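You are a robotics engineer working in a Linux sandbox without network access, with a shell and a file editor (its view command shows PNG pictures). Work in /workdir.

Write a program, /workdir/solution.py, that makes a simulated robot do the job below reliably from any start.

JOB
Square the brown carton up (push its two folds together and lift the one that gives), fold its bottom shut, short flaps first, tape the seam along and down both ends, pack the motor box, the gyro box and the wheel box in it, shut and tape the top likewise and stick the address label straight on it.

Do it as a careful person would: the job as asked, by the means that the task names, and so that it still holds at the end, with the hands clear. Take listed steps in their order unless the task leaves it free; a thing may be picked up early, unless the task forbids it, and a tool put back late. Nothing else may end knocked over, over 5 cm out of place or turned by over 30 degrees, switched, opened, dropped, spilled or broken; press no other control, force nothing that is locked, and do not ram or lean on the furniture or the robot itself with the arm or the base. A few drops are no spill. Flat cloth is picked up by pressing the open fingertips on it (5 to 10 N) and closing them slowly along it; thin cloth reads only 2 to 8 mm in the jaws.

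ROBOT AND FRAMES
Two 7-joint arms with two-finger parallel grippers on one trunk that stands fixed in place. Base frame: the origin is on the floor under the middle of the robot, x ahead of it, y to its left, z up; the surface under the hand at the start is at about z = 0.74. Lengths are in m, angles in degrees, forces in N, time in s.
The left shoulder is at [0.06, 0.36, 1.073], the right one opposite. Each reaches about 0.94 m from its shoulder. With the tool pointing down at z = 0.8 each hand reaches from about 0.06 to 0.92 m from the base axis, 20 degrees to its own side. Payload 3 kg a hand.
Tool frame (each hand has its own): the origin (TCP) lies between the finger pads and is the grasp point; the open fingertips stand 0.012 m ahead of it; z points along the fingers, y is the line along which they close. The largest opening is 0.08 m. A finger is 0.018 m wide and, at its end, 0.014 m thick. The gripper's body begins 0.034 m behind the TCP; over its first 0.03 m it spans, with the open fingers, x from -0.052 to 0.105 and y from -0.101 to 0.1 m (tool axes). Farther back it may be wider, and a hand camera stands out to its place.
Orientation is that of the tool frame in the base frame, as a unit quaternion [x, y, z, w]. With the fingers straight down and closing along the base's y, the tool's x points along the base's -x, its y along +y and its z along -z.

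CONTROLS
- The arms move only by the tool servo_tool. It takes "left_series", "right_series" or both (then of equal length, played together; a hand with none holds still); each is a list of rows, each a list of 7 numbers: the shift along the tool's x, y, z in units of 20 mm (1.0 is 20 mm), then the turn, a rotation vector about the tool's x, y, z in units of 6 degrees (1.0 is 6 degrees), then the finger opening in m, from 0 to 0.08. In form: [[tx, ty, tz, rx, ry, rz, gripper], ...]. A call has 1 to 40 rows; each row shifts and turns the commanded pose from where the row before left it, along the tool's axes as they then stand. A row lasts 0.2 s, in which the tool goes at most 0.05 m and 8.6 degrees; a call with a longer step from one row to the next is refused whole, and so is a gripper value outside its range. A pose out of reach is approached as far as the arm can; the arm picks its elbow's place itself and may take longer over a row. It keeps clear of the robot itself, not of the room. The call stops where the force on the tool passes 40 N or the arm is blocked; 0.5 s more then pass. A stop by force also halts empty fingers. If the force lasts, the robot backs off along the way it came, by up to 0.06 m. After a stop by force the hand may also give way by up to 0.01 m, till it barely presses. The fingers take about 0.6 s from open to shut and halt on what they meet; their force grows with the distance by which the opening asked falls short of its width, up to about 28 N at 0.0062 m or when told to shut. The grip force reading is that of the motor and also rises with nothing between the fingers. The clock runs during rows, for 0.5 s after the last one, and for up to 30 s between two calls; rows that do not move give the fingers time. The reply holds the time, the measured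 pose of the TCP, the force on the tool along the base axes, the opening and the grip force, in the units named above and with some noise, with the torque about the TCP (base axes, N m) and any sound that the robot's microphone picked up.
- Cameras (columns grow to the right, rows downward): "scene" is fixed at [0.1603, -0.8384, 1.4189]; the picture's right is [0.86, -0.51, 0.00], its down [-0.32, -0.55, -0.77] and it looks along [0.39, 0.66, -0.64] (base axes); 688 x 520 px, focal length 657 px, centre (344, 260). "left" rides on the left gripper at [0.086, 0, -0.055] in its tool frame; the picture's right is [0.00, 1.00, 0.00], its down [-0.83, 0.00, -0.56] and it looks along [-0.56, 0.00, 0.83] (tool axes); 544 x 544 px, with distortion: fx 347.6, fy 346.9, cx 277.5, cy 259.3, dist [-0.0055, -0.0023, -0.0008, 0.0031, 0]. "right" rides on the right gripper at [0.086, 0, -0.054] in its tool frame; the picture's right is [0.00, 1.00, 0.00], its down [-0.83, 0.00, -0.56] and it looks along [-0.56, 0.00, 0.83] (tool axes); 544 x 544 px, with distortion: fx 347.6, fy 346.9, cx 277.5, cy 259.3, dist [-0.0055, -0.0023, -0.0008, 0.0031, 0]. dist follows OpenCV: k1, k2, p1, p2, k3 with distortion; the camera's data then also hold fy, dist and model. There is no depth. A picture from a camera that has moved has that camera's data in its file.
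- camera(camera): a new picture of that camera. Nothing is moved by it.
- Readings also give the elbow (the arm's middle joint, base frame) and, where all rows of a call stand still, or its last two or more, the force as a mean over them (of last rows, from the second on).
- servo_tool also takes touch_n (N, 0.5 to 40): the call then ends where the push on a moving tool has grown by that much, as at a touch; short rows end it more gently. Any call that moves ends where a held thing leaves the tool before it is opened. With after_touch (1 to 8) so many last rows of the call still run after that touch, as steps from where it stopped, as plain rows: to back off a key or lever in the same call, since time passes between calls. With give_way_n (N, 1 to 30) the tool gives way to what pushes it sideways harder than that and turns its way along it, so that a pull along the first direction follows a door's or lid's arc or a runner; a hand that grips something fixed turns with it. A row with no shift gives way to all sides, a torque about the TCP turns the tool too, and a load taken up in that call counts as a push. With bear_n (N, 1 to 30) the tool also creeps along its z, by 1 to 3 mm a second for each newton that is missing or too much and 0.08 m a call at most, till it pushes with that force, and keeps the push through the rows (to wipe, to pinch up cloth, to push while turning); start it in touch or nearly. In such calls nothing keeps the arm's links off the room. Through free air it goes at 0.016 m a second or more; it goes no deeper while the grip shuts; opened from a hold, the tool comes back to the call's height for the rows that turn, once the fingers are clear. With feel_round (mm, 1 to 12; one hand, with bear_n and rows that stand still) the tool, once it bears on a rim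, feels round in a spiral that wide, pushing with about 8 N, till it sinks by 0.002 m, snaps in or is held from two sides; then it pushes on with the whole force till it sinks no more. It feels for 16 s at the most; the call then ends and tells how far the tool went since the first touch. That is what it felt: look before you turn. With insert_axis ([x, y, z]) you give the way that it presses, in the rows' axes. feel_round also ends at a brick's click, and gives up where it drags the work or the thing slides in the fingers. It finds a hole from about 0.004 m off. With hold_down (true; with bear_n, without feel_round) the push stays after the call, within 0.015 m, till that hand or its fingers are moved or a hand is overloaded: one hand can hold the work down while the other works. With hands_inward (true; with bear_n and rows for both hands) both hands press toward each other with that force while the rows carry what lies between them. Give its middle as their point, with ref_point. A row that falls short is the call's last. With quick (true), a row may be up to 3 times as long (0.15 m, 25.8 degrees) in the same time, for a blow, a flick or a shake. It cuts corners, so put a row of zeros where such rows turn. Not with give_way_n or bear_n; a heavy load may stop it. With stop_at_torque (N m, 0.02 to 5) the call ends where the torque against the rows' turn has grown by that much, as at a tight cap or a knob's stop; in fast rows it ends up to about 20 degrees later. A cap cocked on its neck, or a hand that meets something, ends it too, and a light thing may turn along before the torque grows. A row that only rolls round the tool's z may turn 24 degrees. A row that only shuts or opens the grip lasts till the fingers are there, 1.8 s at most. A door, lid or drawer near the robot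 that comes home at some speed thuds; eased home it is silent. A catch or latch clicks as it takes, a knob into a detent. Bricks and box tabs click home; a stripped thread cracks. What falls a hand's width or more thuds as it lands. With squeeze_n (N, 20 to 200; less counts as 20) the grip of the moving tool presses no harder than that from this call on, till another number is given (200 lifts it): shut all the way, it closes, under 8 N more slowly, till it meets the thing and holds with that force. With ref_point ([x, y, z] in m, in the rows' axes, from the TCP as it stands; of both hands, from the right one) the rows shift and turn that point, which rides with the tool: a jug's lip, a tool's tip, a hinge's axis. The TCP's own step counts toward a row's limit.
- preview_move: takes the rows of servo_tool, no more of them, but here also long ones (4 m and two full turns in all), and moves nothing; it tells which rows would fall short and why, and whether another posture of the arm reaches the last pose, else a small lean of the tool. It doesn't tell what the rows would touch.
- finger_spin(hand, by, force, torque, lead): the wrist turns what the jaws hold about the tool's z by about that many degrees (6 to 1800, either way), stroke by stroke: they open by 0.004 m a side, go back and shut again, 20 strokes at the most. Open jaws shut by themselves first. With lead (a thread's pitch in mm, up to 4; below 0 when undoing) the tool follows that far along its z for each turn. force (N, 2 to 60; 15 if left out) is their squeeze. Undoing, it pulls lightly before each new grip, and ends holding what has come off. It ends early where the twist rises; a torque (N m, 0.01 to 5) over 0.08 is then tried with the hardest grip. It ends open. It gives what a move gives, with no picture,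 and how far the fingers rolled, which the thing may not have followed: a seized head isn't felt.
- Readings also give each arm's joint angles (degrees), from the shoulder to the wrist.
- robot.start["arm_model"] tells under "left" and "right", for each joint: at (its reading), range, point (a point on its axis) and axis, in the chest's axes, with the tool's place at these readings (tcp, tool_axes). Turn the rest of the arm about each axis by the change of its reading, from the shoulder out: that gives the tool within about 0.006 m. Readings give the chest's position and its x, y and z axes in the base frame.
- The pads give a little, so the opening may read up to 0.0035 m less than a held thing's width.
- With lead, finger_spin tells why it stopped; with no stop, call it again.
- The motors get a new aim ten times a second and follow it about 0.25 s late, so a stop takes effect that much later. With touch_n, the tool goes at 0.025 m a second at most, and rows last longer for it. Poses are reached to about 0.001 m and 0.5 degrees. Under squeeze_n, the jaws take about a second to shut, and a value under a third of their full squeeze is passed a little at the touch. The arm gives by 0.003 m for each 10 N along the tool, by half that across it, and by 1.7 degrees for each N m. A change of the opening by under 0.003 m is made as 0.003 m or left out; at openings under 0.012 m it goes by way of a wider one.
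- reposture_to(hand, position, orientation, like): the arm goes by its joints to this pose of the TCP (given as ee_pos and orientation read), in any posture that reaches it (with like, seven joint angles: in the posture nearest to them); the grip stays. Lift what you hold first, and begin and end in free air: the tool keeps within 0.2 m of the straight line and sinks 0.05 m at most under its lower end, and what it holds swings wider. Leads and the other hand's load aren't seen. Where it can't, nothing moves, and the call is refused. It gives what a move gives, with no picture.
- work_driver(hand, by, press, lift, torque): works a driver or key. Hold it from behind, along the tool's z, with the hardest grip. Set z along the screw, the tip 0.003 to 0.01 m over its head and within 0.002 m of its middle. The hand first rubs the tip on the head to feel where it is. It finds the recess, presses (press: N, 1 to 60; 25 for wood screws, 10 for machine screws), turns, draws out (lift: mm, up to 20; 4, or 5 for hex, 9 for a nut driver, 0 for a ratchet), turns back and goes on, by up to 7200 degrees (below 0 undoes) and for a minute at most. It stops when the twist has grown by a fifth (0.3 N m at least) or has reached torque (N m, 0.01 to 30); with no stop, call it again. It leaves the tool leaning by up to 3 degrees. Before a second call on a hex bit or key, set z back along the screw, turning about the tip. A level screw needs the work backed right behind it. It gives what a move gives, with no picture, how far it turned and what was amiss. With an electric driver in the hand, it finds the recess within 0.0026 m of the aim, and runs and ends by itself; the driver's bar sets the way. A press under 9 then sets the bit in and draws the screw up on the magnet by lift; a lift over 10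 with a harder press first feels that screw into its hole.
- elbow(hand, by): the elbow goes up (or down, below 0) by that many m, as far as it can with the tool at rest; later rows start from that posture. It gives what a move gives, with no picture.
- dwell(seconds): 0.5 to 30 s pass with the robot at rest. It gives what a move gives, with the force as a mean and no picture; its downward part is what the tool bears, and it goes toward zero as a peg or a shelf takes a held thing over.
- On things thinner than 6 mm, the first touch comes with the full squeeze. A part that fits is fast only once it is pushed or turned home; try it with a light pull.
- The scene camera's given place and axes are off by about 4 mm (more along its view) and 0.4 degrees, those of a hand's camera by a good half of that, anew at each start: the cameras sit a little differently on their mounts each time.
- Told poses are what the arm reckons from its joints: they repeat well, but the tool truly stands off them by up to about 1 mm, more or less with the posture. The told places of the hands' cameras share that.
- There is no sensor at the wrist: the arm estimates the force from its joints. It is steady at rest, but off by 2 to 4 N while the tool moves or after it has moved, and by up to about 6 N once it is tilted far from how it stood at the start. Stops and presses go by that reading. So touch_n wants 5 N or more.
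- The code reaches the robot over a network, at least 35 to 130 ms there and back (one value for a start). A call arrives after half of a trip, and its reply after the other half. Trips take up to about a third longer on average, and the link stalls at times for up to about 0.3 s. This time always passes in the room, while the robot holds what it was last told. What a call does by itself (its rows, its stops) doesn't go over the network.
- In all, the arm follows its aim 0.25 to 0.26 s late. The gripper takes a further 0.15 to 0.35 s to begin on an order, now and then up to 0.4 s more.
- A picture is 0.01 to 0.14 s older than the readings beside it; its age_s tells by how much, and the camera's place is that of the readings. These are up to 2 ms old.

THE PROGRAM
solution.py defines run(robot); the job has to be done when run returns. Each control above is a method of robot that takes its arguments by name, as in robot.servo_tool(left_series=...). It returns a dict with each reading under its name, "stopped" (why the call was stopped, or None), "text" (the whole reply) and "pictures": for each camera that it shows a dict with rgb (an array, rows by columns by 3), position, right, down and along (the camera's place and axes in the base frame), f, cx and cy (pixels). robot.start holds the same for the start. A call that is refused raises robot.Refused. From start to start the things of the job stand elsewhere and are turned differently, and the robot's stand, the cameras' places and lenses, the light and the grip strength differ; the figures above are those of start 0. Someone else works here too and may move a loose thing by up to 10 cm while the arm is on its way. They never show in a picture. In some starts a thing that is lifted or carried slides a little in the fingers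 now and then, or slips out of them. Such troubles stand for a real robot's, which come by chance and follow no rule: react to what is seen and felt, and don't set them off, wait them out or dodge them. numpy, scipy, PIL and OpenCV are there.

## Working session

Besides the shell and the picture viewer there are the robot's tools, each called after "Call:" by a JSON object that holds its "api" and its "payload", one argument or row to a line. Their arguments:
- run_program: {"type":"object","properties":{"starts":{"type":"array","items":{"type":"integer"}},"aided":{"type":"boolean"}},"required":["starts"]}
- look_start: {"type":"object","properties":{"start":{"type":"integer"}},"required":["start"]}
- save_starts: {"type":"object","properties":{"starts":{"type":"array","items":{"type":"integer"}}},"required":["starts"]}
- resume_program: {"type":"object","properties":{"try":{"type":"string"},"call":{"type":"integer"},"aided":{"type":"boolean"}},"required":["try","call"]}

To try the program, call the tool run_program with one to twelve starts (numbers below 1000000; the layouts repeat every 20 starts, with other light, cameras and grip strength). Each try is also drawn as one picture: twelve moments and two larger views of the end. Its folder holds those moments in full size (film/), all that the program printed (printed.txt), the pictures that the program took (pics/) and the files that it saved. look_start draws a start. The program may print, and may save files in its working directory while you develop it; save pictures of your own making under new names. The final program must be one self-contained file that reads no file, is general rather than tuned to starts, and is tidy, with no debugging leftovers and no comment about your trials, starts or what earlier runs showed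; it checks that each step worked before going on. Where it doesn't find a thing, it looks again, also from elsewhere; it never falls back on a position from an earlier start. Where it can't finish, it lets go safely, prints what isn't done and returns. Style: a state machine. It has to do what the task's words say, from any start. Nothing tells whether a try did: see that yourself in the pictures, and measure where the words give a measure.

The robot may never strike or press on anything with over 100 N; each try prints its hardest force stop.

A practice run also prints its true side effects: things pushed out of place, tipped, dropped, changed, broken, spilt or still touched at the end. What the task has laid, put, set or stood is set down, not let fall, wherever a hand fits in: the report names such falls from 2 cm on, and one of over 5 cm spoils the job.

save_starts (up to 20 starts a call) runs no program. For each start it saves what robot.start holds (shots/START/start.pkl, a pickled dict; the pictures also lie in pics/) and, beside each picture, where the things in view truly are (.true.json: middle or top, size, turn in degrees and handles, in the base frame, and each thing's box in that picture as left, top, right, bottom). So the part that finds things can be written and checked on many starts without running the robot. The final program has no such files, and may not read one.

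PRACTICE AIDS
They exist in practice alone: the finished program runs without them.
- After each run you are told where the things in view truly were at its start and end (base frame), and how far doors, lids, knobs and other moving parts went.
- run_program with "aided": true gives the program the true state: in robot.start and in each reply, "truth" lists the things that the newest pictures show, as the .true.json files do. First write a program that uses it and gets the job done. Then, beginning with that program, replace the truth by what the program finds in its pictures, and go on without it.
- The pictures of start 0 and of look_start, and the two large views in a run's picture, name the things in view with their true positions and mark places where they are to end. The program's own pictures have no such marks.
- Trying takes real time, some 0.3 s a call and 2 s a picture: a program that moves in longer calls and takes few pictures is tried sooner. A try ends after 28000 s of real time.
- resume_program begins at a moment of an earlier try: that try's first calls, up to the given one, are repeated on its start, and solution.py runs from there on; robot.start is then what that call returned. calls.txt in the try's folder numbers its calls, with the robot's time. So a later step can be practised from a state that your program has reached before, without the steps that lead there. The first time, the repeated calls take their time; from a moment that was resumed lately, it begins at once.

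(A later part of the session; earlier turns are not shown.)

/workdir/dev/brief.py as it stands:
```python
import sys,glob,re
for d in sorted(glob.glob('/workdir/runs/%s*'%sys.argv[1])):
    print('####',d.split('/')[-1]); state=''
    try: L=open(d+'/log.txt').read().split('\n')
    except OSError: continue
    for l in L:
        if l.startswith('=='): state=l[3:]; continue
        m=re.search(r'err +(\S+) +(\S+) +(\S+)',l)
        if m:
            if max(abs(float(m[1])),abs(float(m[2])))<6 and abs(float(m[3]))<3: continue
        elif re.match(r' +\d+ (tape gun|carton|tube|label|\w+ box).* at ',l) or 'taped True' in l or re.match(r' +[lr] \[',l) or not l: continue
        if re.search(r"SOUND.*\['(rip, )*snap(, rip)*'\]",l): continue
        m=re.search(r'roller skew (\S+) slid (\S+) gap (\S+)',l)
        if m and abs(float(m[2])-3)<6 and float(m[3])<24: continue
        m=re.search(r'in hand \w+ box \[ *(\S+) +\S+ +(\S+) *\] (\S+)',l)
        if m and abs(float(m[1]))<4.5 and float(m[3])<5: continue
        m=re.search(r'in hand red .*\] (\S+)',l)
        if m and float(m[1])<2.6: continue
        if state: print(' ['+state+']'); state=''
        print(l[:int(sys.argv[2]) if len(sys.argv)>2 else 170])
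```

Call:
{"api": "run_program", "payload": {
  "starts": [112,113,114,115,116,117,118,119,120,121],
  "aided": true
}}

```text
start 112: the program ran to its end; ended at 1007 s after 487 calls; force stops 2, the hardest at 40 N; side effects: none; picture: runs/135_start112/film.png
truly, at the start (base frame, m): motor box middle [0.374, 0.034, 0.758], turned 130.0 degrees; brown carton inside top [0.362, -0.146, 0.811], turned -94.0 degrees; gyro box middle [0.375, 0.146, 0.753], turned 137.0 degrees; wheel box middle [0.479, 0.035, 0.755], turned -137.0 degrees; address label middle [0.621, 0.048, 0.815], turned -94.0 degrees; brown carton back top flap middle [0.47, -0.289, 0.75], turned to 0.0 degrees (shut 90.0, open 0.0); red tape gun middle [0.551, -0.476, 0.769], turned -9.0 degrees; brown carton right top flap middle [0.464, -0.317, 0.744], turned to -0.0 degrees (shut 90.0, open 0.0); brown carton back wall middle [0.391, -0.284, 0.75], turned to 178.0 degrees (shut 90.0, open 0.0); brown carton right wall middle [0.389, -0.311, 0.744], turned to 2.0 degrees (shut 90.0, open 0.0); brown carton front top flap middle [0.48, -0.155, 0.742], turned to 0.0 degrees (shut 90.0, open 0.0); brown carton left top flap middle [0.478, -0.127, 0.748], turned to 0.0 degrees (shut 90.0, open 0.0); label feeder middle [0.659, 0.045, 0.777], turned -94.0 degrees; carton leaflet middle [0.875, -0.257, 0.873], turned -91.0 degrees; brown carton left wall middle [0.403, -0.122, 0.748], turned to 2.0 degrees (shut 90.0, open 0.0); brown carton back bottom flap middle [0.312, -0.278, 0.75], turned to 0.0 degrees (shut 90.0, open 0.0)
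truly, at the end (base frame, m): brown carton middle [0.475, -0.07, 0.786], turned 20.0 degrees; address label middle [0.498, -0.101, 0.833], turned -70.0 degrees; new propeller middle [0.499, -0.61, 0.765], turned 0.0 degrees; red tape gun middle [0.543, -0.473, 0.769], turned -7.0 degrees; thick washer middle [0.404, -0.702, 0.751], turned 90.0 degrees; knurled nut middle [0.404, -0.754, 0.753], turned 90.0 degrees; label feeder middle [0.659, 0.045, 0.777], turned -94.0 degrees; brown carton front top flap middle [0.487, -0.103, 0.831], turned to 90.3 degrees (shut 90.0, open 0.0); spinner cone middle [0.404, -0.814, 0.771], turned 90.0 degrees; brown carton back top flap middle [0.514, -0.167, 0.831], turned to 89.9 degrees (shut 90.0, open 0.0); brown carton back wall middle [0.526, -0.2, 0.786], turned to 91.3 degrees (shut 90.0, open 0.0); brown carton left top flap middle [0.441, -0.156, 0.827], turned to 89.9 degrees (shut 90.0, open 0.0)
truly, parts that move: brown carton back top flap turns from 90 (shut) to 0 (open) degrees: 0 at the start, -84.6 to 90.4 on the way, 89.9 at the end; brown carton right top flap turns from 90 (shut) to 0 (open) degrees: -0 at the start, -0 to 102.6 on the way, 89.9 at the end; brown carton back wall turns from 90 (shut) to 0 (open) degrees: 178 at the start, 45.6 to 178 on the way, 91.3 at the end; brown carton right wall turns from 90 (shut) to 0 (open) degrees: 2 at the start, 2 to 134.4 on the way, 88.7 at the end; brown carton front top flap turns from 90 (shut) to 0 (open) degrees: 0 at the start, -84.3 to 90.4 on the way, 90.3 at the end; brown carton left top flap turns from 90 (shut) to 0 (open) degrees: 0 at the start, 0 to 101.7 on the way, 89.9 at the end; brown carton left wall turns from 90 (shut) to 0 (open) degrees: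 2 at the start, 2 to 134.4 on the way, 88.7 at the end; brown carton back bottom flap turns from 90 (shut) to 0 (open) degrees: 0 at the start, -1.5 to 90.5 on the way, 90 at the end

start 113: the program ran to its end; ended at 1040 s after 505 calls; force stops 0; side effects: none; picture: runs/135_start113/film.png
truly, at the start (base frame, m): motor box middle [0.322, -0.079, 0.758], turned -124.0 degrees; brown carton inside top [0.485, -0.175, 0.811], turned -117.0 degrees; gyro box middle [0.306, 0.072, 0.753], turned 11.0 degrees; wheel box middle [0.467, 0.066, 0.755], turned -70.0 degrees; address label middle [0.584, 0.052, 0.815], turned -103.0 degrees; label feeder middle [0.621, 0.043, 0.777], turned -103.0 degrees; brown carton back top flap middle [0.528, -0.349, 0.75], turned to 0.0 degrees (shut 90.0, open 0.0); brown carton right top flap middle [0.512, -0.372, 0.744], turned to -0.0 degrees (shut 90.0, open 0.0); red tape gun middle [0.49, -0.524, 0.769], turned -9.0 degrees; carton leaflet middle [0.803, -0.317, 0.873], turned -92.0 degrees; brown carton back wall middle [0.457, -0.313, 0.75], turned to 178.0 degrees (shut 90.0, open 0.0); brown carton right wall middle [0.445, -0.337, 0.744], turned to 2.0 degrees (shut 90.0, open 0.0); brown carton front top flap middle [0.59, -0.229, 0.742], turned to 0.0 degrees (shut 90.0, open 0.0); brown carton left top flap middle [0.599, -0.203, 0.748], turned to 0.0 degrees (shut 90.0, open 0.0); brown carton back bottom flap middle [0.387, -0.276, 0.75], turned to 0.0 degrees (shut 90.0, open 0.0); brown carton right bottom flap middle [0.378, -0.303, 0.744], turned to -0.0 degrees (shut 90.0, open 0.0)
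truly, at the end (base frame, m): brown carton middle [0.454, -0.106, 0.786], turned 22.0 degrees; address label middle [0.467, -0.141, 0.833], turned -68.0 degrees; red tape gun middle [0.493, -0.526, 0.769], turned -9.0 degrees; new propeller middle [0.449, -0.66, 0.765], turned 0.0 degrees; label feeder middle [0.621, 0.043, 0.777], turned -103.0 degrees; brown carton back top flap middle [0.496, -0.202, 0.831], turned to 89.9 degrees (shut 90.0, open 0.0); thick washer middle [0.354, -0.752, 0.751], turned 90.0 degrees; brown carton left top flap middle [0.424, -0.193, 0.827], turned to 89.9 degrees (shut 90.0, open 0.0); brown carton back wall middle [0.509, -0.234, 0.786], turned to 91.4 degrees (shut 90.0, open 0.0); yellow video lead middle [0.63, 0.425, 0.743]; brown carton left wall middle [0.392, -0.206, 0.786], turned to 88.6 degrees (shut 90.0, open 0.0); knurled nut middle [0.354, -0.804, 0.753], turned 90.0 degrees
truly, parts that move: brown carton back top flap turns from 90 (shut) to 0 (open) degrees: 0 at the start, -85 to 90.4 on the way, 89.9 at the end; brown carton right top flap turns from 90 (shut) to 0 (open) degrees: -0 at the start, -0 to 101.3 on the way, 89.9 at the end; brown carton back wall turns from 90 (shut) to 0 (open) degrees: 178 at the start, 45.8 to 178 on the way, 91.4 at the end; brown carton right wall turns from 90 (shut) to 0 (open) degrees: 2 at the start, 2 to 134.2 on the way, 88.6 at the end; brown carton front top flap turns from 90 (shut) to 0 (open) degrees: 0 at the start, -84 to 90.4 on the way, 90.2 at the end; brown carton left top flap turns from 90 (shut) to 0 (open) degrees: 0 at the start, 0 to 103.9 on the way, 89.9 at the end; brown carton back bottom flap turns from 90 (shut) to 0 (open) degrees: 0 at the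 start, -1.7 to 90.4 on the way, 90 at the end; brown carton right bottom flap turns from 90 (shut) to 0 (open) degrees: -0 at the start, -0 to 151.7 on the way, 89.7 at the end

start 114: the program ran to its end; ended at 992 s after 472 calls; force stops 0; side effects: none; picture: runs/135_start114/film.png
truly, at the start (base frame, m): motor box middle [0.435, 0.248, 0.758], turned -165.0 degrees; brown carton inside top [0.415, -0.038, 0.811], turned -111.0 degrees; gyro box middle [0.339, 0.238, 0.753], turned 61.0 degrees; wheel box middle [0.358, 0.141, 0.755], turned 167.0 degrees; address label middle [0.562, 0.187, 0.815], turned -53.0 degrees; brown carton left top flap middle [0.531, -0.054, 0.748], turned to 0.0 degrees (shut 90.0, open 0.0); brown carton front top flap middle [0.525, -0.081, 0.742], turned to 0.0 degrees (shut 90.0, open 0.0); label feeder middle [0.592, 0.21, 0.777], turned -53.0 degrees; carton leaflet middle [0.79, -0.147, 0.873], turned -86.0 degrees; brown carton back top flap middle [0.475, -0.206, 0.75], turned to 0.0 degrees (shut 90.0, open 0.0); brown carton left wall middle [0.461, -0.026, 0.748], turned to 2.0 degrees (shut 90.0, open 0.0); yellow video lead middle [0.63, 0.575, 0.743]; brown carton right top flap middle [0.462, -0.231, 0.744], turned to -0.0 degrees (shut 90.0, open 0.0); brown carton back wall middle [0.402, -0.178, 0.75], turned to 178.0 degrees (shut 90.0, open 0.0); yellow video plug middle [0.747, 0.552, 0.746], turned -90.0 degrees; brown carton right wall middle [0.392, -0.203, 0.744], turned to 2.0 degrees (shut 90.0, open 0.0)
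truly, at the end (base frame, m): brown carton middle [0.443, -0.021, 0.786], turned 23.0 degrees; address label middle [0.456, -0.055, 0.833], turned -67.0 degrees; new propeller middle [0.449, -0.51, 0.765], turned 0.0 degrees; thick washer middle [0.354, -0.602, 0.751], turned 90.0 degrees; red tape gun middle [0.466, -0.36, 0.769], turned -7.0 degrees; knurled nut middle [0.354, -0.654, 0.753], turned 90.0 degrees; spinner cone middle [0.354, -0.714, 0.771], turned 90.0 degrees; brown carton front top flap middle [0.456, -0.053, 0.831], turned to 90.2 degrees (shut 90.0, open 0.0); brown carton right top flap middle [0.529, -0.061, 0.827], turned to 89.9 degrees (shut 90.0, open 0.0); brown carton right wall middle [0.561, -0.046, 0.786], turned to 88.5 degrees (shut 90.0, open 0.0); brown carton left top flap middle [0.414, -0.108, 0.827], turned to 89.9 degrees (shut 90.0, open 0.0); broken propeller middle [0.671, -0.673, 0.745], turned -82.0 degrees; brown carton back top flap middle [0.487, -0.116, 0.831], turned to 89.9 degrees (shut 90.0, open 0.0)
truly, parts that move: brown carton left top flap turns from 90 (shut) to 0 (open) degrees: 0 at the start, 0 to 103.9 on the way, 89.9 at the end; brown carton front top flap turns from 90 (shut) to 0 (open) degrees: 0 at the start, -84 to 90.4 on the way, 90.2 at the end; brown carton back top flap turns from 90 (shut) to 0 (open) degrees: 0 at the start, -84.5 to 90.4 on the way, 89.9 at the end; brown carton left wall turns from 90 (shut) to 0 (open) degrees: 2 at the start, 2 to 133.4 on the way, 88.5 at the end; brown carton right top flap turns from 90 (shut) to 0 (open) degrees: -0 at the start, -0 to 102 on the way, 89.9 at the end; brown carton back wall turns from 90 (shut) to 0 (open) degrees: 178 at the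 start, 46.6 to 178 on the way, 91.5 at the end; brown carton right wall turns from 90 (shut) to 0 (open) degrees: 2 at the start, 2 to 133.4 on the way, 88.5 at the end; brown carton left bottom flap turns from 90 (shut) to 0 (open) degrees: 0 at the start, 0 to 155.7 on the way, 89.7 at the end

start 115: the program ran to its end; ended at 1035 s after 495 calls; force stops 0; side effects: none; picture: runs/135_start115/film.png
truly, at the start (base frame, m): motor box middle [0.341, 0.057, 0.758], turned 18.0 degrees; brown carton inside top [0.289, -0.104, 0.811], turned -88.0 degrees; gyro box middle [0.36, 0.184, 0.753], turned 96.0 degrees; wheel box middle [0.457, 0.165, 0.755], turned -121.0 degrees; address label middle [0.566, 0.121, 0.815], turned -72.0 degrees; label feeder middle [0.602, 0.133, 0.777], turned -72.0 degrees; carton leaflet middle [0.786, -0.199, 0.873], turned -81.0 degrees; brown carton back top flap middle [0.412, -0.234, 0.75], turned to 0.0 degrees (shut 90.0, open 0.0); brown carton right top flap middle [0.409, -0.262, 0.744], turned to -0.0 degrees (shut 90.0, open 0.0); brown carton front top flap middle [0.407, -0.1, 0.742], turned to 0.0 degrees (shut 90.0, open 0.0); brown carton left top flap middle [0.402, -0.072, 0.748], turned to 0.0 degrees (shut 90.0, open 0.0); red tape gun middle [0.454, -0.432, 0.769], turned -7.0 degrees; brown carton back wall middle [0.333, -0.237, 0.75], turned to 178.0 degrees (shut 90.0, open 0.0); brown carton right wall middle [0.334, -0.265, 0.744], turned to 2.0 degrees (shut 90.0, open 0.0); brown carton left wall middle [0.327, -0.075, 0.748], turned to 2.0 degrees (shut 90.0, open 0.0); yellow video plug middle [0.747, 0.502, 0.746], turned -90.0 degrees
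truly, at the end (base frame, m): brown carton middle [0.451, -0.081, 0.786], turned 17.0 degrees; address label middle [0.458, -0.117, 0.833], turned -73.0 degrees; new propeller middle [0.449, -0.56, 0.765], turned 0.0 degrees; red tape gun middle [0.442, -0.43, 0.769], turned -6.0 degrees; label feeder middle [0.602, 0.132, 0.777], turned -72.0 degrees; thick washer middle [0.354, -0.652, 0.751], turned 90.0 degrees; knurled nut middle [0.354, -0.704, 0.753], turned 90.0 degrees; spinner cone middle [0.354, -0.764, 0.771], turned 90.0 degrees; brown carton back top flap middle [0.483, -0.18, 0.831], turned to 89.9 degrees (shut 90.0, open 0.0); brown carton back wall middle [0.493, -0.213, 0.786], turned to 91.4 degrees (shut 90.0, open 0.0); brown carton front top flap middle [0.461, -0.114, 0.831], turned to 90.2 degrees (shut 90.0, open 0.0); brown carton left top flap middle [0.412, -0.164, 0.827], turned to 89.9 degrees (shut 90.0, open 0.0)
truly, parts that move: brown carton back top flap turns from 90 (shut) to 0 (open) degrees: 0 at the start, -83.5 to 90.4 on the way, 89.9 at the end; brown carton right top flap turns from 90 (shut) to 0 (open) degrees: -0 at the start, -0 to 101.3 on the way, 89.9 at the end; brown carton front top flap turns from 90 (shut) to 0 (open) degrees: 0 at the start, -83.2 to 90.4 on the way, 90.2 at the end; brown carton left top flap turns from 90 (shut) to 0 (open) degrees: 0 at the start, 0 to 103.9 on the way, 89.9 at the end; brown carton back wall turns from 90 (shut) to 0 (open) degrees: 178 at the start, 46 to 178 on the way, 91.4 at the end; brown carton right wall turns from 90 (shut) to 0 (open) degrees: 2 at the start, 2 to 134 on the way, 88.6 at the end; brown carton left wall turns from 90 (shut) to 0 (open) degrees: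 2 at the start, 2 to 134 on the way, 88.6 at the end; brown carton left bottom flap turns from 90 (shut) to 0 (open) degrees: 0 at the start, 0 to 155.2 on the way, 89.7 at the end

start 116: the program ran to its end; ended at 1049 s after 509 calls; force stops 0; side effects: none; picture: runs/135_start116/film.png
truly, at the start (base frame, m): motor box middle [0.39, 0.089, 0.758], turned 152.0 degrees; brown carton inside top [0.466, -0.225, 0.811], turned -1.0 degrees; gyro box middle [0.466, 0.177, 0.753], turned -90.0 degrees; wheel box middle [0.505, 0.01, 0.755], turned 76.0 degrees; address label middle [0.616, 0.101, 0.815], turned -107.0 degrees; red tape gun middle [0.534, -0.424, 0.769], turned -6.0 degrees; brown carton back bottom flap middle [0.6, -0.268, 0.75], turned to 0.0 degrees (shut 90.0, open 0.0); label feeder middle [0.652, 0.09, 0.777], turned -107.0 degrees; brown carton front bottom flap middle [0.465, -0.265, 0.742], turned to 0.0 degrees (shut 90.0, open 0.0); brown carton left bottom flap middle [0.437, -0.26, 0.748], turned to 0.0 degrees (shut 90.0, open 0.0); brown carton right bottom flap middle [0.627, -0.265, 0.744], turned to -0.0 degrees (shut 90.0, open 0.0); brown carton back wall middle [0.602, -0.189, 0.75], turned to 178.0 degrees (shut 90.0, open 0.0); brown carton left wall middle [0.439, -0.185, 0.748], turned to 2.0 degrees (shut 90.0, open 0.0); new propeller middle [0.499, -0.56, 0.765], turned 0.0 degrees; brown carton back top flap middle [0.604, -0.11, 0.75], turned to 0.0 degrees (shut 90.0, open 0.0); brown carton left top flap middle [0.441, -0.11, 0.748], turned to 0.0 degrees (shut 90.0, open 0.0)
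truly, at the end (base frame, m): brown carton middle [0.484, -0.083, 0.786], turned 20.0 degrees; address label middle [0.495, -0.12, 0.833], turned -69.0 degrees; new propeller middle [0.499, -0.56, 0.765], turned 0.0 degrees; red tape gun middle [0.526, -0.422, 0.769], turned -5.0 degrees; thick washer middle [0.404, -0.652, 0.751], turned 90.0 degrees; knurled nut middle [0.404, -0.704, 0.753], turned 90.0 degrees; spinner cone middle [0.404, -0.764, 0.771], turned 90.0 degrees; brown carton back top flap middle [0.523, -0.18, 0.831], turned to 89.9 degrees (shut 90.0, open 0.0); brown carton left top flap middle [0.451, -0.169, 0.827], turned to 89.9 degrees (shut 90.0, open 0.0); brown carton back wall middle [0.535, -0.213, 0.786], turned to 91.3 degrees (shut 90.0, open 0.0); brown carton front top flap middle [0.496, -0.116, 0.831], turned to 90.2 degrees (shut 90.0, open 0.0); brown carton left wall middle [0.419, -0.182, 0.786], turned to 88.7 degrees (shut 90.0, open 0.0)
truly, parts that move: brown carton back bottom flap turns from 90 (shut) to 0 (open) degrees: 0 at the start, -1.5 to 90.4 on the way, 90 at the end; brown carton front bottom flap turns from 90 (shut) to 0 (open) degrees: 0 at the start, 0 to 90.4 on the way, 90 at the end; brown carton left bottom flap turns from 90 (shut) to 0 (open) degrees: 0 at the start, 0 to 155.7 on the way, 89.7 at the end; brown carton right bottom flap turns from 90 (shut) to 0 (open) degrees: -0 at the start, -0 to 152.2 on the way, 89.7 at the end; brown carton back wall turns from 90 (shut) to 0 (open) degrees: 178 at the start, 46.4 to 178 on the way, 91.3 at the end; brown carton left wall turns from 90 (shut) to 0 (open) degrees: 2 at the start, 2 to 133.6 on the way, 88.7 at the end; brown carton back top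 flap turns from 90 (shut) to 0 (open) degrees: 0 at the start, -84.6 to 90.4 on the way, 89.9 at the end; brown carton left top flap turns from 90 (shut) to 0 (open) degrees: 0 at the start, 0 to 100.5 on the way, 89.9 at the end

start 117: the program ran to its end; ended at 1086 s after 509 calls; force stops 1, the hardest at 40 N; side effects: none; picture: runs/135_start117/film.png
truly, at the start (base frame, m): brown carton middle [0.572, -0.144, 0.742], turned -89.0 degrees; motor box middle [0.391, -0.056, 0.758], turned -91.0 degrees; brown carton inside top [0.534, -0.144, 0.811], turned -89.0 degrees; gyro box middle [0.469, 0.01, 0.753], turned 58.0 degrees; wheel box middle [0.56, 0.103, 0.755], turned 12.0 degrees; address label middle [0.691, 0.046, 0.815], turned -107.0 degrees; label feeder middle [0.728, 0.035, 0.777], turned -107.0 degrees; brown carton back wall middle [0.574, -0.279, 0.75], turned to 178.0 degrees (shut 90.0, open 0.0); brown carton back top flap middle [0.653, -0.278, 0.75], turned to 0.0 degrees (shut 90.0, open 0.0); brown carton back bottom flap middle [0.495, -0.28, 0.75], turned to 0.0 degrees (shut 90.0, open 0.0); brown carton right top flap middle [0.65, -0.305, 0.744], turned to -0.0 degrees (shut 90.0, open 0.0); brown carton right bottom flap middle [0.5, -0.308, 0.744], turned to -0.0 degrees (shut 90.0, open 0.0); red tape gun middle [0.545, -0.435, 0.769], turned -11.0 degrees; brown carton left wall middle [0.572, -0.116, 0.748], turned to 2.0 degrees (shut 90.0, open 0.0); brown carton front top flap middle [0.651, -0.143, 0.742], turned to 0.0 degrees (shut 90.0, open 0.0); brown carton front bottom flap middle [0.493, -0.145, 0.742], turned to 0.0 degrees (shut 90.0, open 0.0)
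truly, at the end (base frame, m): brown carton middle [0.506, -0.092, 0.786], turned 18.0 degrees; address label middle [0.512, -0.128, 0.833], turned -72.0 degrees; red tape gun middle [0.531, -0.434, 0.769], turned -10.0 degrees; new propeller middle [0.549, -0.66, 0.765], turned 0.0 degrees; thick washer middle [0.454, -0.752, 0.751], turned 90.0 degrees; brown carton back top flap middle [0.54, -0.191, 0.831], turned to 89.9 degrees (shut 90.0, open 0.0); brown carton left top flap middle [0.468, -0.176, 0.827], turned to 89.9 degrees (shut 90.0, open 0.0); brown carton back wall middle [0.55, -0.224, 0.786], turned to 91.3 degrees (shut 90.0, open 0.0); knurled nut middle [0.454, -0.804, 0.753], turned 90.0 degrees; brown carton left wall middle [0.436, -0.188, 0.786], turned to 88.7 degrees (shut 90.0, open 0.0); brown carton front top flap middle [0.516, -0.125, 0.831], turned to 90.2 degrees (shut 90.0, open 0.0)
truly, parts that move: brown carton back wall turns from 90 (shut) to 0 (open) degrees: 178 at the start, 45.8 to 178 on the way, 91.3 at the end; brown carton back top flap turns from 90 (shut) to 0 (open) degrees: 0 at the start, -85.5 to 90.4 on the way, 89.9 at the end; brown carton back bottom flap turns from 90 (shut) to 0 (open) degrees: 0 at the start, -1.5 to 90.4 on the way, 90 at the end; brown carton right top flap turns from 90 (shut) to 0 (open) degrees: -0 at the start, -0 to 102.2 on the way, 89.9 at the end; brown carton right bottom flap turns from 90 (shut) to 0 (open) degrees: -0 at the start, -0 to 155 on the way, 89.7 at the end; brown carton left wall turns from 90 (shut) to 0 (open) degrees: 2 at the start, 2 to 134.2 on the way, 88.7 at the end; brown carton front top flap turns from 90 (shut) to 0 (open) degrees: 0 at the start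, -84 to 90.4 on the way, 90.2 at the end; brown carton front bottom flap turns from 90 (shut) to 0 (open) degrees: 0 at the start, 0 to 90.4 on the way, 90 at the end

start 118: the program ran to its end; ended at 966 s after 461 calls; force stops 0; side effects: none; picture: runs/135_start118/film.png
truly, at the start (base frame, m): brown carton middle [0.499, -0.193, 0.742], turned -116.0 degrees; motor box middle [0.344, 0.009, 0.758], turned -91.0 degrees; brown carton inside top [0.464, -0.176, 0.811], turned -116.0 degrees; gyro box middle [0.353, -0.082, 0.753], turned 95.0 degrees; wheel box middle [0.433, 0.055, 0.755], turned -95.0 degrees; address label middle [0.635, 0.001, 0.815], turned -68.0 degrees; brown carton back top flap middle [0.511, -0.349, 0.75], turned to 0.0 degrees (shut 90.0, open 0.0); red tape gun middle [0.561, -0.511, 0.769], turned -2.0 degrees; label feeder middle [0.67, 0.015, 0.777], turned -68.0 degrees; brown carton front top flap middle [0.57, -0.227, 0.742], turned to 0.0 degrees (shut 90.0, open 0.0); brown carton back wall middle [0.44, -0.314, 0.75], turned to 178.0 degrees (shut 90.0, open 0.0); brown carton left bottom flap middle [0.443, -0.135, 0.748], turned to 0.0 degrees (shut 90.0, open 0.0); brown carton left top flap middle [0.578, -0.201, 0.748], turned to 0.0 degrees (shut 90.0, open 0.0); brown carton left wall middle [0.511, -0.168, 0.748], turned to 2.0 degrees (shut 90.0, open 0.0); brown carton front bottom flap middle [0.427, -0.159, 0.742], turned to 0.0 degrees (shut 90.0, open 0.0); brown carton back bottom flap middle [0.369, -0.28, 0.75], turned to 0.0 degrees (shut 90.0, open 0.0)
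truly, at the end (base frame, m): brown carton middle [0.497, -0.152, 0.786], turned 17.0 degrees; address label middle [0.505, -0.187, 0.833], turned -73.0 degrees; red tape gun middle [0.562, -0.51, 0.769], turned -5.0 degrees; new propeller middle [0.499, -0.66, 0.765], turned 0.0 degrees; brown carton back top flap middle [0.53, -0.25, 0.831], turned to 89.9 degrees (shut 90.0, open 0.0); brown carton left top flap middle [0.458, -0.235, 0.827], turned to 89.8 degrees (shut 90.0, open 0.0); brown carton back wall middle [0.54, -0.283, 0.786], turned to 91.5 degrees (shut 90.0, open 0.0); brown carton left wall middle [0.426, -0.246, 0.786], turned to 88.5 degrees (shut 90.0, open 0.0); thick washer middle [0.404, -0.752, 0.751], turned 90.0 degrees; brown carton front top flap middle [0.507, -0.185, 0.831], turned to 90.2 degrees (shut 90.0, open 0.0); brown carton right top flap middle [0.578, -0.2, 0.827], turned to 89.8 degrees (shut 90.0, open 0.0); knurled nut middle [0.404, -0.804, 0.753], turned 90.0 degrees; label feeder middle [0.67, 0.015, 0.777], turned -68.0 degrees
truly, parts that move: brown carton back top flap turns from 90 (shut) to 0 (open) degrees: 0 at the start, -83.8 to 90.4 on the way, 89.9 at the end; brown carton front top flap turns from 90 (shut) to 0 (open) degrees: 0 at the start, -84.3 to 90.4 on the way, 90.2 at the end; brown carton back wall turns from 90 (shut) to 0 (open) degrees: 178 at the start, 46.2 to 178 on the way, 91.5 at the end; brown carton left bottom flap turns from 90 (shut) to 0 (open) degrees: 0 at the start, 0 to 154.5 on the way, 89.7 at the end; brown carton left top flap turns from 90 (shut) to 0 (open) degrees: 0 at the start, 0 to 99.5 on the way, 89.8 at the end; brown carton left wall turns from 90 (shut)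 to 0 (open) degrees: 2 at the start, 2 to 133.8 on the way, 88.5 at the end; brown carton front bottom flap turns from 90 (shut) to 0 (open) degrees: 0 at the start, 0 to 90.4 on the way, 90 at the end; brown carton back bottom flap turns from 90 (shut) to 0 (open) degrees: 0 at the start, -1.5 to 90.4 on the way, 90 at the end

start 119: the program ran to its end; ended at 1026 s after 499 calls; force stops 0; side effects: none; picture: runs/135_start119/film.png
truly, at the start (base frame, m): brown carton middle [0.493, -0.158, 0.742], turned -22.0 degrees; motor box middle [0.37, 0.043, 0.758], turned 42.0 degrees; brown carton inside top [0.478, -0.194, 0.811], turned -22.0 degrees; gyro box middle [0.385, 0.213, 0.753], turned 41.0 degrees; wheel box middle [0.511, 0.178, 0.755], turned -134.0 degrees; address label middle [0.553, 0.053, 0.815], turned -109.0 degrees; label feeder middle [0.589, 0.04, 0.777], turned -109.0 degrees; red tape gun middle [0.548, -0.417, 0.769], turned 18.0 degrees; brown carton left bottom flap middle [0.439, -0.218, 0.748], turned to 0.0 degrees (shut 90.0, open 0.0); brown carton front bottom flap middle [0.463, -0.232, 0.742], turned to 0.0 degrees (shut 90.0, open 0.0); brown carton back bottom flap middle [0.588, -0.283, 0.75], turned to 0.0 degrees (shut 90.0, open 0.0); brown carton right bottom flap middle [0.615, -0.29, 0.744], turned to -0.0 degrees (shut 90.0, open 0.0); brown carton left wall middle [0.467, -0.148, 0.748], turned to 2.0 degrees (shut 90.0, open 0.0); brown carton back wall middle [0.618, -0.21, 0.75], turned to 178.0 degrees (shut 90.0, open 0.0); brown carton left top flap middle [0.496, -0.078, 0.748], turned to 0.0 degrees (shut 90.0, open 0.0); brown carton front top flap middle [0.523, -0.085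, 0.742], turned to 0.0 degrees (shut 90.0, open 0.0)
truly, at the end (base frame, m): brown carton middle [0.436, -0.069, 0.786], turned 28.0 degrees; address label middle [0.461, -0.097, 0.833], turned -62.0 degrees; new propeller middle [0.499, -0.56, 0.765], turned 0.0 degrees; red tape gun middle [0.537, -0.423, 0.769], turned 18.0 degrees; thick washer middle [0.404, -0.652, 0.751], turned 90.0 degrees; knurled nut middle [0.404, -0.704, 0.753], turned 90.0 degrees; label feeder middle [0.589, 0.041, 0.777], turned -109.0 degrees; spinner cone middle [0.404, -0.764, 0.771], turned 90.0 degrees; brown carton front top flap middle [0.452, -0.1, 0.831], turned to 90.3 degrees (shut 90.0, open 0.0); brown carton right top flap middle [0.525, -0.101, 0.827], turned to 89.9 degrees (shut 90.0, open 0.0); brown carton back top flap middle [0.487, -0.16, 0.831], turned to 89.9 degrees (shut 90.0, open 0.0); brown carton left top flap middle [0.414, -0.159, 0.827], turned to 89.9 degrees (shut 90.0, open 0.0); brown carton back wall middle [0.503, -0.191, 0.786], turned to 91.4 degrees (shut 90.0, open 0.0)
truly, parts that move: brown carton left bottom flap turns from 90 (shut) to 0 (open) degrees: 0 at the start, 0 to 155.1 on the way, 89.7 at the end; brown carton front bottom flap turns from 90 (shut) to 0 (open) degrees: 0 at the start, 0 to 90.6 on the way, 90 at the end; brown carton back bottom flap turns from 90 (shut) to 0 (open) degrees: 0 at the start, -1.6 to 90.5 on the way, 90 at the end; brown carton right bottom flap turns from 90 (shut) to 0 (open) degrees: -0 at the start, -0 to 152.4 on the way, 89.7 at the end; brown carton left wall turns from 90 (shut) to 0 (open) degrees: 2 at the start, 2 to 134.4 on the way, 88.6 at the end; brown carton back wall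 turns from 90 (shut) to 0 (open) degrees: 178 at the start, 45.6 to 178 on the way, 91.4 at the end; brown carton left top flap turns from 90 (shut) to 0 (open) degrees: 0 at the start, 0 to 103.9 on the way, 89.9 at the end; brown carton front top flap turns from 90 (shut) to 0 (open) degrees: 0 at the start, -85.1 to 90.4 on the way, 90.3 at the end

start 120: the program ran to its end; ended at 1216 s after 604 calls; force stops 1, the hardest at 40 N; side effects: none; picture: runs/135_start120/film.png
truly, at the start (base frame, m): brown carton middle [0.479, -0.247, 0.742], turned -110.0 degrees; motor box middle [0.318, -0.075, 0.758], turned 129.0 degrees; brown carton inside top [0.443, -0.234, 0.811], turned -110.0 degrees; gyro box middle [0.344, 0.023, 0.753], turned 149.0 degrees; wheel box middle [0.497, -0.043, 0.755], turned 80.0 degrees; address label middle [0.575, -0.051, 0.815], turned -88.0 degrees; label feeder middle [0.613, -0.049, 0.777], turned -88.0 degrees; brown carton back wall middle [0.433, -0.374, 0.75], turned to 178.0 degrees (shut 90.0, open 0.0); brown carton back bottom flap middle [0.358, -0.347, 0.75], turned to 0.0 degrees (shut 90.0, open 0.0); brown carton right wall middle [0.423, -0.4, 0.744], turned to 2.0 degrees (shut 90.0, open 0.0); brown carton back top flap middle [0.507, -0.401, 0.75], turned to 0.0 degrees (shut 90.0, open 0.0); brown carton right bottom flap middle [0.352, -0.374, 0.744], turned to -0.0 degrees (shut 90.0, open 0.0); brown carton right top flap middle [0.494, -0.426, 0.744], turned to -0.0 degrees (shut 90.0, open 0.0); brown carton left wall middle [0.488, -0.221, 0.748], turned to 2.0 degrees (shut 90.0, open 0.0); brown carton left bottom flap middle [0.418, -0.195, 0.748], turned to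 0.0 degrees (shut 90.0, open 0.0); brown carton front bottom flap middle [0.405, -0.22, 0.742], turned to 0.0 degrees (shut 90.0, open 0.0)
truly, at the end (base frame, m): brown carton middle [0.453, -0.208, 0.786], turned 30.0 degrees; address label middle [0.468, -0.242, 0.833], turned -59.0 degrees; brown carton left top flap middle [0.435, -0.297, 0.827], turned to 89.8 degrees (shut 90.0, open 0.0); red tape gun middle [0.546, -0.533, 0.769], turned -3.0 degrees; brown carton back top flap middle [0.508, -0.296, 0.831], turned to 89.9 degrees (shut 90.0, open 0.0); brown carton left wall middle [0.405, -0.315, 0.786], turned to 88.5 degrees (shut 90.0, open 0.0); brown carton back wall middle [0.525, -0.326, 0.786], turned to 91.5 degrees (shut 90.0, open 0.0); new propeller middle [0.449, -0.71, 0.765], turned 0.0 degrees; brown carton front top flap middle [0.47, -0.238, 0.831], turned to 90.2 degrees (shut 90.0, open 0.0); brown carton right top flap middle [0.544, -0.236, 0.827], turned to 89.8 degrees (shut 90.0, open 0.0); thick washer middle [0.354, -0.802, 0.751], turned 90.0 degrees; brown carton right wall middle [0.573, -0.219, 0.786], turned to 88.5 degrees (shut 90.0, open 0.0)
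truly, parts that move: brown carton back wall turns from 90 (shut) to 0 (open) degrees: 178 at the start, 45.3 to 178 on the way, 91.5 at the end; brown carton back bottom flap turns from 90 (shut) to 0 (open) degrees: 0 at the start, -1.5 to 90.4 on the way, 90 at the end; brown carton right wall turns from 90 (shut) to 0 (open) degrees: 2 at the start, 2 to 134.7 on the way, 88.5 at the end; brown carton back top flap turns from 90 (shut) to 0 (open) degrees: 0 at the start, -85.5 to 90.4 on the way, 89.9 at the end; brown carton right bottom flap turns from 90 (shut) to 0 (open) degrees: -0 at the start, -0 to 153.7 on the way, 89.7 at the end; brown carton right top flap turns from 90 (shut) to 0 (open) degrees: -0 at the start, -0 to 100.9 on the way, 89.8 at the end; brown carton left wall turns from 90 (shut) to 0 (open) degrees: 2 at the start, 2 to 134.7 on the way, 88.5 at the end; brown carton left bottom flap turns from 90 (shut) to 0 (open) degrees: 0 at the start, 0 to 154.8 on the way, 89.7 at the end

start 121: the program ran to its end; ended at 1197 s after 571 calls; force stops 4, the hardest at 40 N; side effects: none; picture: runs/135_start121/film.png
truly, at the start (base frame, m): brown carton middle [0.47, -0.267, 0.742], turned -1.0 degrees; motor box middle [0.328, -0.058, 0.758], turned 0.0 degrees; brown carton inside top [0.469, -0.306, 0.811], turned -1.0 degrees; gyro box middle [0.294, 0.057, 0.753], turned -123.0 degrees; wheel box middle [0.472, -0.012, 0.755], turned -122.0 degrees; address label middle [0.593, -0.069, 0.815], turned -91.0 degrees; brown carton left bottom flap middle [0.441, -0.342, 0.748], turned to 0.0 degrees (shut 90.0, open 0.0); brown carton front bottom flap middle [0.468, -0.346, 0.742], turned to 0.0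 degrees (shut 90.0, open 0.0); brown carton left wall middle [0.442, -0.267, 0.748], turned to 2.0 degrees (shut 90.0, open 0.0); brown carton left top flap middle [0.443, -0.192, 0.748], turned to 0.0 degrees (shut 90.0, open 0.0); brown carton front top flap middle [0.471, -0.188, 0.742], turned to 0.0 degrees (shut 90.0, open 0.0); brown carton back bottom flap middle [0.603, -0.349, 0.75], turned to 0.0 degrees (shut 90.0, open 0.0); brown carton back wall middle [0.605, -0.27, 0.75], turned to 178.0 degrees (shut 90.0, open 0.0); brown carton right bottom flap middle [0.631, -0.345, 0.744], turned to -0.0 degrees (shut 90.0, open 0.0); red tape gun middle [0.541, -0.554, 0.769], turned 10.0 degrees; brown carton back top flap middle [0.606, -0.19, 0.75], turned to 0.0 degrees (shut 90.0, open 0.0)
truly, at the end (base frame, m): brown carton middle [0.464, -0.214, 0.786], turned 29.0 degrees; address label middle [0.486, -0.245, 0.833], turned -59.0 degrees; brown carton left top flap middle [0.445, -0.304, 0.827], turned to 89.7 degrees (shut 90.0, open 0.0); red tape gun middle [0.542, -0.557, 0.769], turned 12.0 degrees; brown carton back top flap middle [0.518, -0.303, 0.831], turned to 89.5 degrees (shut 90.0, open 0.0); brown carton left wall middle [0.415, -0.321, 0.786], turned to 88.7 degrees (shut 90.0, open 0.0); brown carton back wall middle [0.535, -0.333, 0.786], turned to 91.3 degrees (shut 90.0, open 0.0); new propeller middle [0.449, -0.71, 0.765], turned 0.0 degrees; brown carton front top flap middle [0.481, -0.244, 0.831], turned to 90.0 degrees (shut 90.0, open 0.0); brown carton right top flap middle [0.554, -0.243, 0.827], turned to 89.7 degrees (shut 90.0, open 0.0); yellow video lead middle [0.63, 0.375, 0.743]; brown carton right wall middle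 [0.584, -0.226, 0.786], turned to 88.7 degrees (shut 90.0, open 0.0); thick washer middle [0.354, -0.802, 0.751], turned 90.0 degrees
truly, parts that move: brown carton left bottom flap turns from 90 (shut) to 0 (open) degrees: 0 at the start, 0 to 155.7 on the way, 89.7 at the end; brown carton front bottom flap turns from 90 (shut) to 0 (open) degrees: 0 at the start, 0 to 90.5 on the way, 89.9 at the end; brown carton left wall turns from 90 (shut) to 0 (open) degrees: 2 at the start, 2 to 134 on the way, 88.7 at the end; brown carton left top flap turns from 90 (shut) to 0 (open) degrees: 0 at the start, 0 to 98.8 on the way, 89.7 at the end; brown carton front top flap turns from 90 (shut) to 0 (open) degrees: 0 at the start, -84.2 to 90.4 on the way, 90 at the end; brown carton back bottom flap turns from 90 (shut) to 0 (open) degrees: 0 at the start, -1.5 to 90.4 on the way, 90 at the end; brown carton back wall turns from 90 (shut) to 0 (open) degrees: 178 at the start, 46 to 178 on the way, 91.3 at the end; brown carton right bottom flap turns from 90 (shut) to 0 (open) degrees: -0 at the start, -0 to 153.6 on the way, 89.7 at the end
```

```bash
cd /workdir; python3 dev/brief.py 135 190 | grep -v "^ *[0-9]* t=" | grep -v "tape gun at\|carton at.*q0.9[01]$"
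```

```text
#### 135_start112
 [make_room call 13 t=14]
   STOP 19 stopped in row 15 (left hand): the force on the tool passed its limit at 40 N (the readings are from after the stop); the commanded pose is now the measured one
 [make_room call 25 t=36]
   STOP 31 stopped in row 6 (left hand): the force on the tool passed its limit at 40 N (the readings are from after the stop); the commanded pose is now the measured one
 [place_flat call 39 t=58]
   45 carton at 0.403 -0.221 -90 err   3.0   6.6   4.0 q0.87
 [pack call 281 t=577]
   in hand gyro box [2.8 0.  9.4] 16.8 q0.81 true [ 1.4 -0.  10.1] tilt 16
 [check_label call 476 t=988]
end 486 1006.8 not done: []
#### 135_start113
 [place_flat call 60 t=98]
   66 carton at 0.488 -0.221 -69 err  -3.7  -3.8   4.8 q0.89
 [tape call 198 t=395]
   roller skew 1 slid 4.0 gap 26.6
 [put_gun_back call 225 t=452]
   gun in hand [-10.   2.  -0.] [-10.   1.   2.]
   in hand red [-0.1  0.7  2.3] 2.6 q0.81 
 [tape call 403 t=830]
   roller skew 0 slid 3.9 gap 26.6
 [put_gun_back call 430 t=888]
   gun in hand [-9.  1. -1.] [-9.  1. -1.]
 [check_label call 493 t=1020]
end 503 1039.8 not done: []
#### 135_start114
 [place_flat call 27 t=43]
 [tape call 163 t=346]
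   roller skew 0 slid 2.0 gap 24.0
 [put_gun_back call 191 t=404]
   gun in hand [-5. -0. -2.] [-5.  0.  2.]
   in hand red [-0.1  1.7  2.3] 2.6 q0.82 
 [tape call 370 t=786]
   roller skew 3 slid 2.0 gap 24.1
 [put_gun_back call 398 t=844]
   gun in hand [-4.  0. -2.] [-5. -0.  0.]
   NOTE 405 ['left hand out of reach, approached as far as the arm can: row 4 (row 4: joint 6, 7 at its end (1 is at the shoulder); short by 0.011 m and 0.0 degrees)']
 [check_label call 461 t=972]
end 471 991.8 not done: []
#### 135_start115
 [place_flat call 50 t=85]
   56 carton at 0.326 -0.181 -83 err  10.0  -4.6   5.2 q0.89
 [put_gun_back call 216 t=451]
   gun in hand [-4.  1. -1.] [-5. -0. -1.]
 [check_label call 484 t=1015]
end 494 1035.2 not done: []
#### 135_start116
 [put_gun_back call 226 t=458]
   gun in hand [-5.  0. -2.] [-6.  1. -0.]
 [tape call 406 t=837]
   roller skew 0 slid 2.0 gap 24.1
 [put_gun_back call 434 t=894]
   gun in hand [-4.  0. -0.] [-5.  0. -1.]
 [check_label call 497 t=1030]
end 507 1049.3 not done: []
#### 135_start117
 [make_room call 13 t=14]
   23 motor box at 0.444 0.098 47 err   0.6   3.5   3.1 q0.74
 [make_room call 35 t=67]
   38 motor box at 0.449 0.091 44 err   1.8  11.8  -0.2 q0.92
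 [place_flat call 60 t=124]
 [square_up call 75 t=146]
   STOP 83 stopped in row 6 (left hand): the force on the tool passed its limit at 40 N (the readings are from after the stop); the commanded pose is now the measured one
 [check_label call 497 t=1066]
end 507 1086.2 not done: []
#### 135_start118
 [tape call 152 t=316]
   roller skew 3 slid 2.4 gap 24.1
 [put_gun_back call 179 t=373]
   gun in hand [-4.  0. -0.] [-4.  0.  1.]
 [tape call 360 t=758]
   roller skew 0 slid 2.5 gap 24.4
 [put_gun_back call 388 t=815]
   gun in hand [-5.  0.  1.] [-5.  0.  1.]
 [check_label call 450 t=947]
end 460 966.1 not done: []
#### 135_start119
 [place_flat call 49 t=73]
 [tape call 395 t=815]
   roller skew 0 slid 0.2 gap 24.0
 [check_label call 487 t=1006]
end 497 1025.8 not done: []
#### 135_start120
 [place_flat call 49 t=94]
   55 carton at 0.464 -0.310 -107 err  -5.2   7.6   3.1 q0.87
 [place_flat call 60 t=110]
   66 carton at 0.441 -0.265 -84 err   0.4   6.8  -6.3 q0.87
 [put_gun_back call 225 t=463]
   STOP 226 stopped in row 27 (right hand): the held thing left the tool; the commanded pose is now the measured one
put_gun_back: a thing has slipped out of the fingers
 [put_gun_back call 231 t=473]
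   236 fit_shape: the tape gun was not found q0.00
put_gun_back: the tape gun was not found
 [find_gun call 240 t=484]
   252 fit_shape: the tape gun was not found q-0.66
   252 fit_shape: the tape gun was not found q-0.70
   252 fit_shape: the tape gun was not found q0.00
   252 fit_shape: the tape gun was not found q-0.51
   262 fit_shape: the tape gun was not found q-0.27
   262 fit_shape: the tape gun was not found q-0.04
   262 fit_shape: the tape gun was not found q-0.00
   262 fit_shape: the tape gun was not found q-0.03
   FOUND on its back [ 0.5526 -0.3767  0.7665] 22 true [0.552, -0.38, 0.767] 21.0 176
   hemmed ([(array([ 0.5886, -0.3723]), 22), (array([ 0.5386, -0.5423]), -23)], np.float64(0.057999999999999996)) 1.0s
   STOP 266 stopped in row 25 (right hand): the force on the tool passed its limit at 40 N (the readings are from after the stop); the commanded pose is now the measured one
find_gun: a move was stopped in row 25 (right hand): the force on the tool passed its limit at 40 N
 [find_gun call 270 t=532]
   281 fit_shape: the tape gun was not found q0.00
   281 fit_shape: the tape gun was not found q0.00
   281 fit_shape: the tape gun was not found q0.00
   281 fit_shape: the tape gun was not found q0.00
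   291 fit_shape: the tape gun was not found q-0.25
   291 fit_shape: the tape gun was not found q0.07
   291 fit_shape: the tape gun was not found q-0.47
   291 fit_shape: the tape gun was not found q0.00
   FOUND on its back [ 0.5213 -0.4766  0.7665] -13 true [0.519, -0.479, 0.769] -13.0 180
   hemmed None 0.0s
 [find_gun call 302 t=613]
   323 fit_shape: the tape gun was not found q0.12
   FOUND upright [ 0.5537 -0.5337  0.769 ] -3 true [0.553, -0.535, 0.769] -4.0 0
 [fold_short_flaps call 437 t=865]
fold_short_flaps: the robot refused: it found no way there; nothing moved
 [check_label call 593 t=1198]
end 603 1216.3 not done: []
#### 135_start121
 [place_flat call 27 t=40]
 [square_up call 42 t=63]
   STOP 50 stopped in row 6 (left hand): the force on the tool passed its limit at 40 N (the readings are from after the stop); the commanded pose is now the measured one
 [tape call 165 t=355]
   gun in hand [-2.  0.  9.] [-3.  0. 12.]
   in hand red [-0.8  0.4  9.3] 10.3 q0.77 
   roller skew 0 slid 0.0 gap 27.7
tape: the tape did not stick
 [put_gun_back call 182 t=388]
   gun in hand [-10.   0.   5.] [-11.  -0.  15.]
   in hand red [-1.6  1.3 12.7] 14.1 q0.75 
 [check_tape call 193 t=412]
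   203 taped False
   209 taped False
   214 taped False
check_tape: the tape does not hold the seam from end to end
 [tape call 242 t=489]
   roller skew 0 slid 2.7 gap 25.1
 [put_gun_back call 269 t=546]
   gun in hand [-6.  1. -0.] [-6.  0.  0.]
 [tape call 449 t=944]
   roller skew 0 slid 4.9 gap 25.4
 [put_gun_back call 478 t=1004]
   gun in hand [-6.  0.  0.] [-6.  0. -0.]
   STOP 482 stopped in row 21 (right hand): the force on the tool passed its limit at 40 N (the readings are from after the stop); the commanded pose is now the measured one
put_gun_back: a move was stopped in row 21 (right hand): the force on the tool passed its limit at 40 N
 [put_gun_back call 486 t=1018]
   gun in hand [10.  0. 42.] [-4. -0. -6.]
   in hand red [ -4.1   1.4 -20.3] 23.0 q0.79 
   STOP 490 stopped in row 23 (right hand): the force on the tool passed its limit at 40 N (the readings are from after the stop); the commanded pose is now the measured one
put_gun_back: a move was stopped in row 23 (right hand): the force on the tool passed its limit at 40 N
 [put_gun_back call 494 t=1034]
   STOP 496 stopped in row 21 (right hand): the force on the tool passed its limit at 40 N (the readings are from after the stop); the commanded pose is now the measured one
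put_gun_back: a move was stopped in row 21 (right hand): the force on the tool passed its limit at 40 N
 [check_label call 560 t=1178]
end 570 1197.0 not done: []
```

```bash
cd /workdir; grep -n "put_gun_back call 478" -A32 runs/135_start121/log.txt | cut -c1-220; sed -n '478,500p' runs/135_start121/calls.txt | cut -c1-160; ls runs/135_start121/pics | awk -F_ '$1>=0' | tail -45 | tr '\n' ' '
```

```text
110:== put_gun_back call 478 t=1004
111-   gun in hand [-6.  0.  0.] [-6.  0. -0.]
112-   STOP 482 stopped in row 21 (right hand): the force on the tool passed its limit at 40 N (the readings are from after the stop); the commanded pose is now the measured one
113-put_gun_back: a move was stopped in row 21 (right hand): the force on the tool passed its limit at 40 N
114-  485 t=1016  l[0.462 -0.228 0.848] F[-3 -1 4] g79.9 j4=105| r[0.507 -0.584 0.792] F[2 0 3] g21.8 j4=135|  btf=90.1 fbf=90 ftf=90.3 ltf=89.9 lw=88.8 rtf=89.9 | C [0.463, -0.21, 0.786] yaw 29.0 tilt 90
115-      l [ 30  43  22 105 -56   8  37] elbow [0.28 0.2  1.25]
116-      r [-40  24  12 135  -9  24 -33] elbow [ 0.23 -0.48  1.33]
117-== put_gun_back call 486 t=1018
118-   gun in hand [10.  0. 42.] [-4. -0. -6.]
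119-   in hand red [ -4.1   1.4 -20.3] 23.0 q0.79 
120-   STOP 490 stopped in row 23 (right hand): the force on the tool passed its limit at 40 N (the readings are from after the stop); the commanded pose is now the measured one
121-put_gun_back: a move was stopped in row 23 (right hand): the force on the tool passed its limit at 40 N
122-  493 t=1032  l[0.462 -0.227 0.848] F[-1 -2 -1] g79.9 j4=105| r[0.506 -0.582 0.789] F[2 0 3] g22.1 j4=141|  btf=90 fbf=90 ftf=90.2 ltf=89.9 lw=88.8 | C [0.464, -0.211, 0.786] yaw 29.0 tilt 90
123-      l [ 30  43  23 105 -56   8  37] elbow [0.28 0.2  1.25]
124-      r [-56  28  32 141  44   1 -85] elbow [ 0.21 -0.51  1.32]
125-== put_gun_back call 494 t=1034
126-   STOP 496 stopped in row 21 (right hand): the force on the tool passed its limit at 40 N (the readings are from after the stop); the commanded pose is now the measured one
127-put_gun_back: a move was stopped in row 21 (right hand): the force on the tool passed its limit at 40 N
128-  499 t=1046  l[0.462 -0.227 0.848] F[-1 2 5] g79.9 j4=105| r[0.507 -0.580 0.786] F[1 1 5] g21.8 j4=135|  btf=89.9 fbf=90 ftf=90.1 ltf=89.8 lw=88.7 | C [0.464, -0.211, 0.786] yaw 29.0 tilt 90
129-      l [ 30  43  22 105 -56   8  37] elbow [0.28 0.2  1.25]
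130-      r [-45  26  16 135 -18  22 -26] elbow [ 0.22 -0.49  1.32]
131-== put_gun_back call 500 t=1048
132-   509 tape gun at 0.495 -0.584 12 err   0.8   0.3   0.3 q0.90
133-== check_tape call 510 t=1073
134-   515 carton at 0.500 -0.272 31 flaps 90 90 90 90 (90 90 90 90) err   0.3  -0.4   1.7 sh 88.7 q0.96
135-   520 taped True
136-== take_label call 521 t=1087
137-   526 label feeder at 0.632 -0.068 -0 err   0.6   1.4   0.5 q0.83
138-== stick_label call 539 t=1117
139-== release_label call 542 t=1125
140-== press_label call 550 t=1145
141-== check_label call 560 t=1178
142-   565 carton at 0.499 -0.274 31 flaps 90 90 90 90 (90 90 90 90) err  -0.3  -0.4   1.8 sh 88.7 q0.69
478 1003.8 s dwell
479 1010.4 s servo_tool
480 1011.4 s dwell
481 1011.5 s camera
482 1016.5 s servo_tool
483 1016.6 s camera
484 1016.8 s camera
485 1016.9 s camera
486 1018.0 s dwell
487 1025.4 s servo_tool
488 1026.5 s dwell
489 1026.6 s camera
490 1032.0 s servo_tool
491 1032.1 s camera
492 1032.2 s camera
493 1032.3 s camera
494 1033.6 s dwell
495 1041.4 s servo_tool
496 1046.4 s servo_tool
497 1046.5 s camera
498 1046.6 s camera
499 1046.7 s camera
500 1047.8 s dwell
535_right.png 537_scene.json 537_scene.png 538_left.json 538_left.png 539_right.json 539_right.png 543_right.json 543_right.png 545_scene.json 545_scene.png 546_left.json 546_left.png 547_right.json 547_right.png 551_scene.json 551_scene.png 552_left.json 552_left.png 553_right.json 553_right.png 563_right.json 563_right.png 567_left.json 567_left.png 569_right.json 569_right.png 572_left.json 572_left.png 574_right.json 574_right.png 580_left.json 580_left.png 582_left.json 582_left.png 588_left.json 588_left.png 594_left.json 594_left.png 620_left.json 620_left.png 622_right.json 622_right.png 626_right.json 626_right.png 
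```

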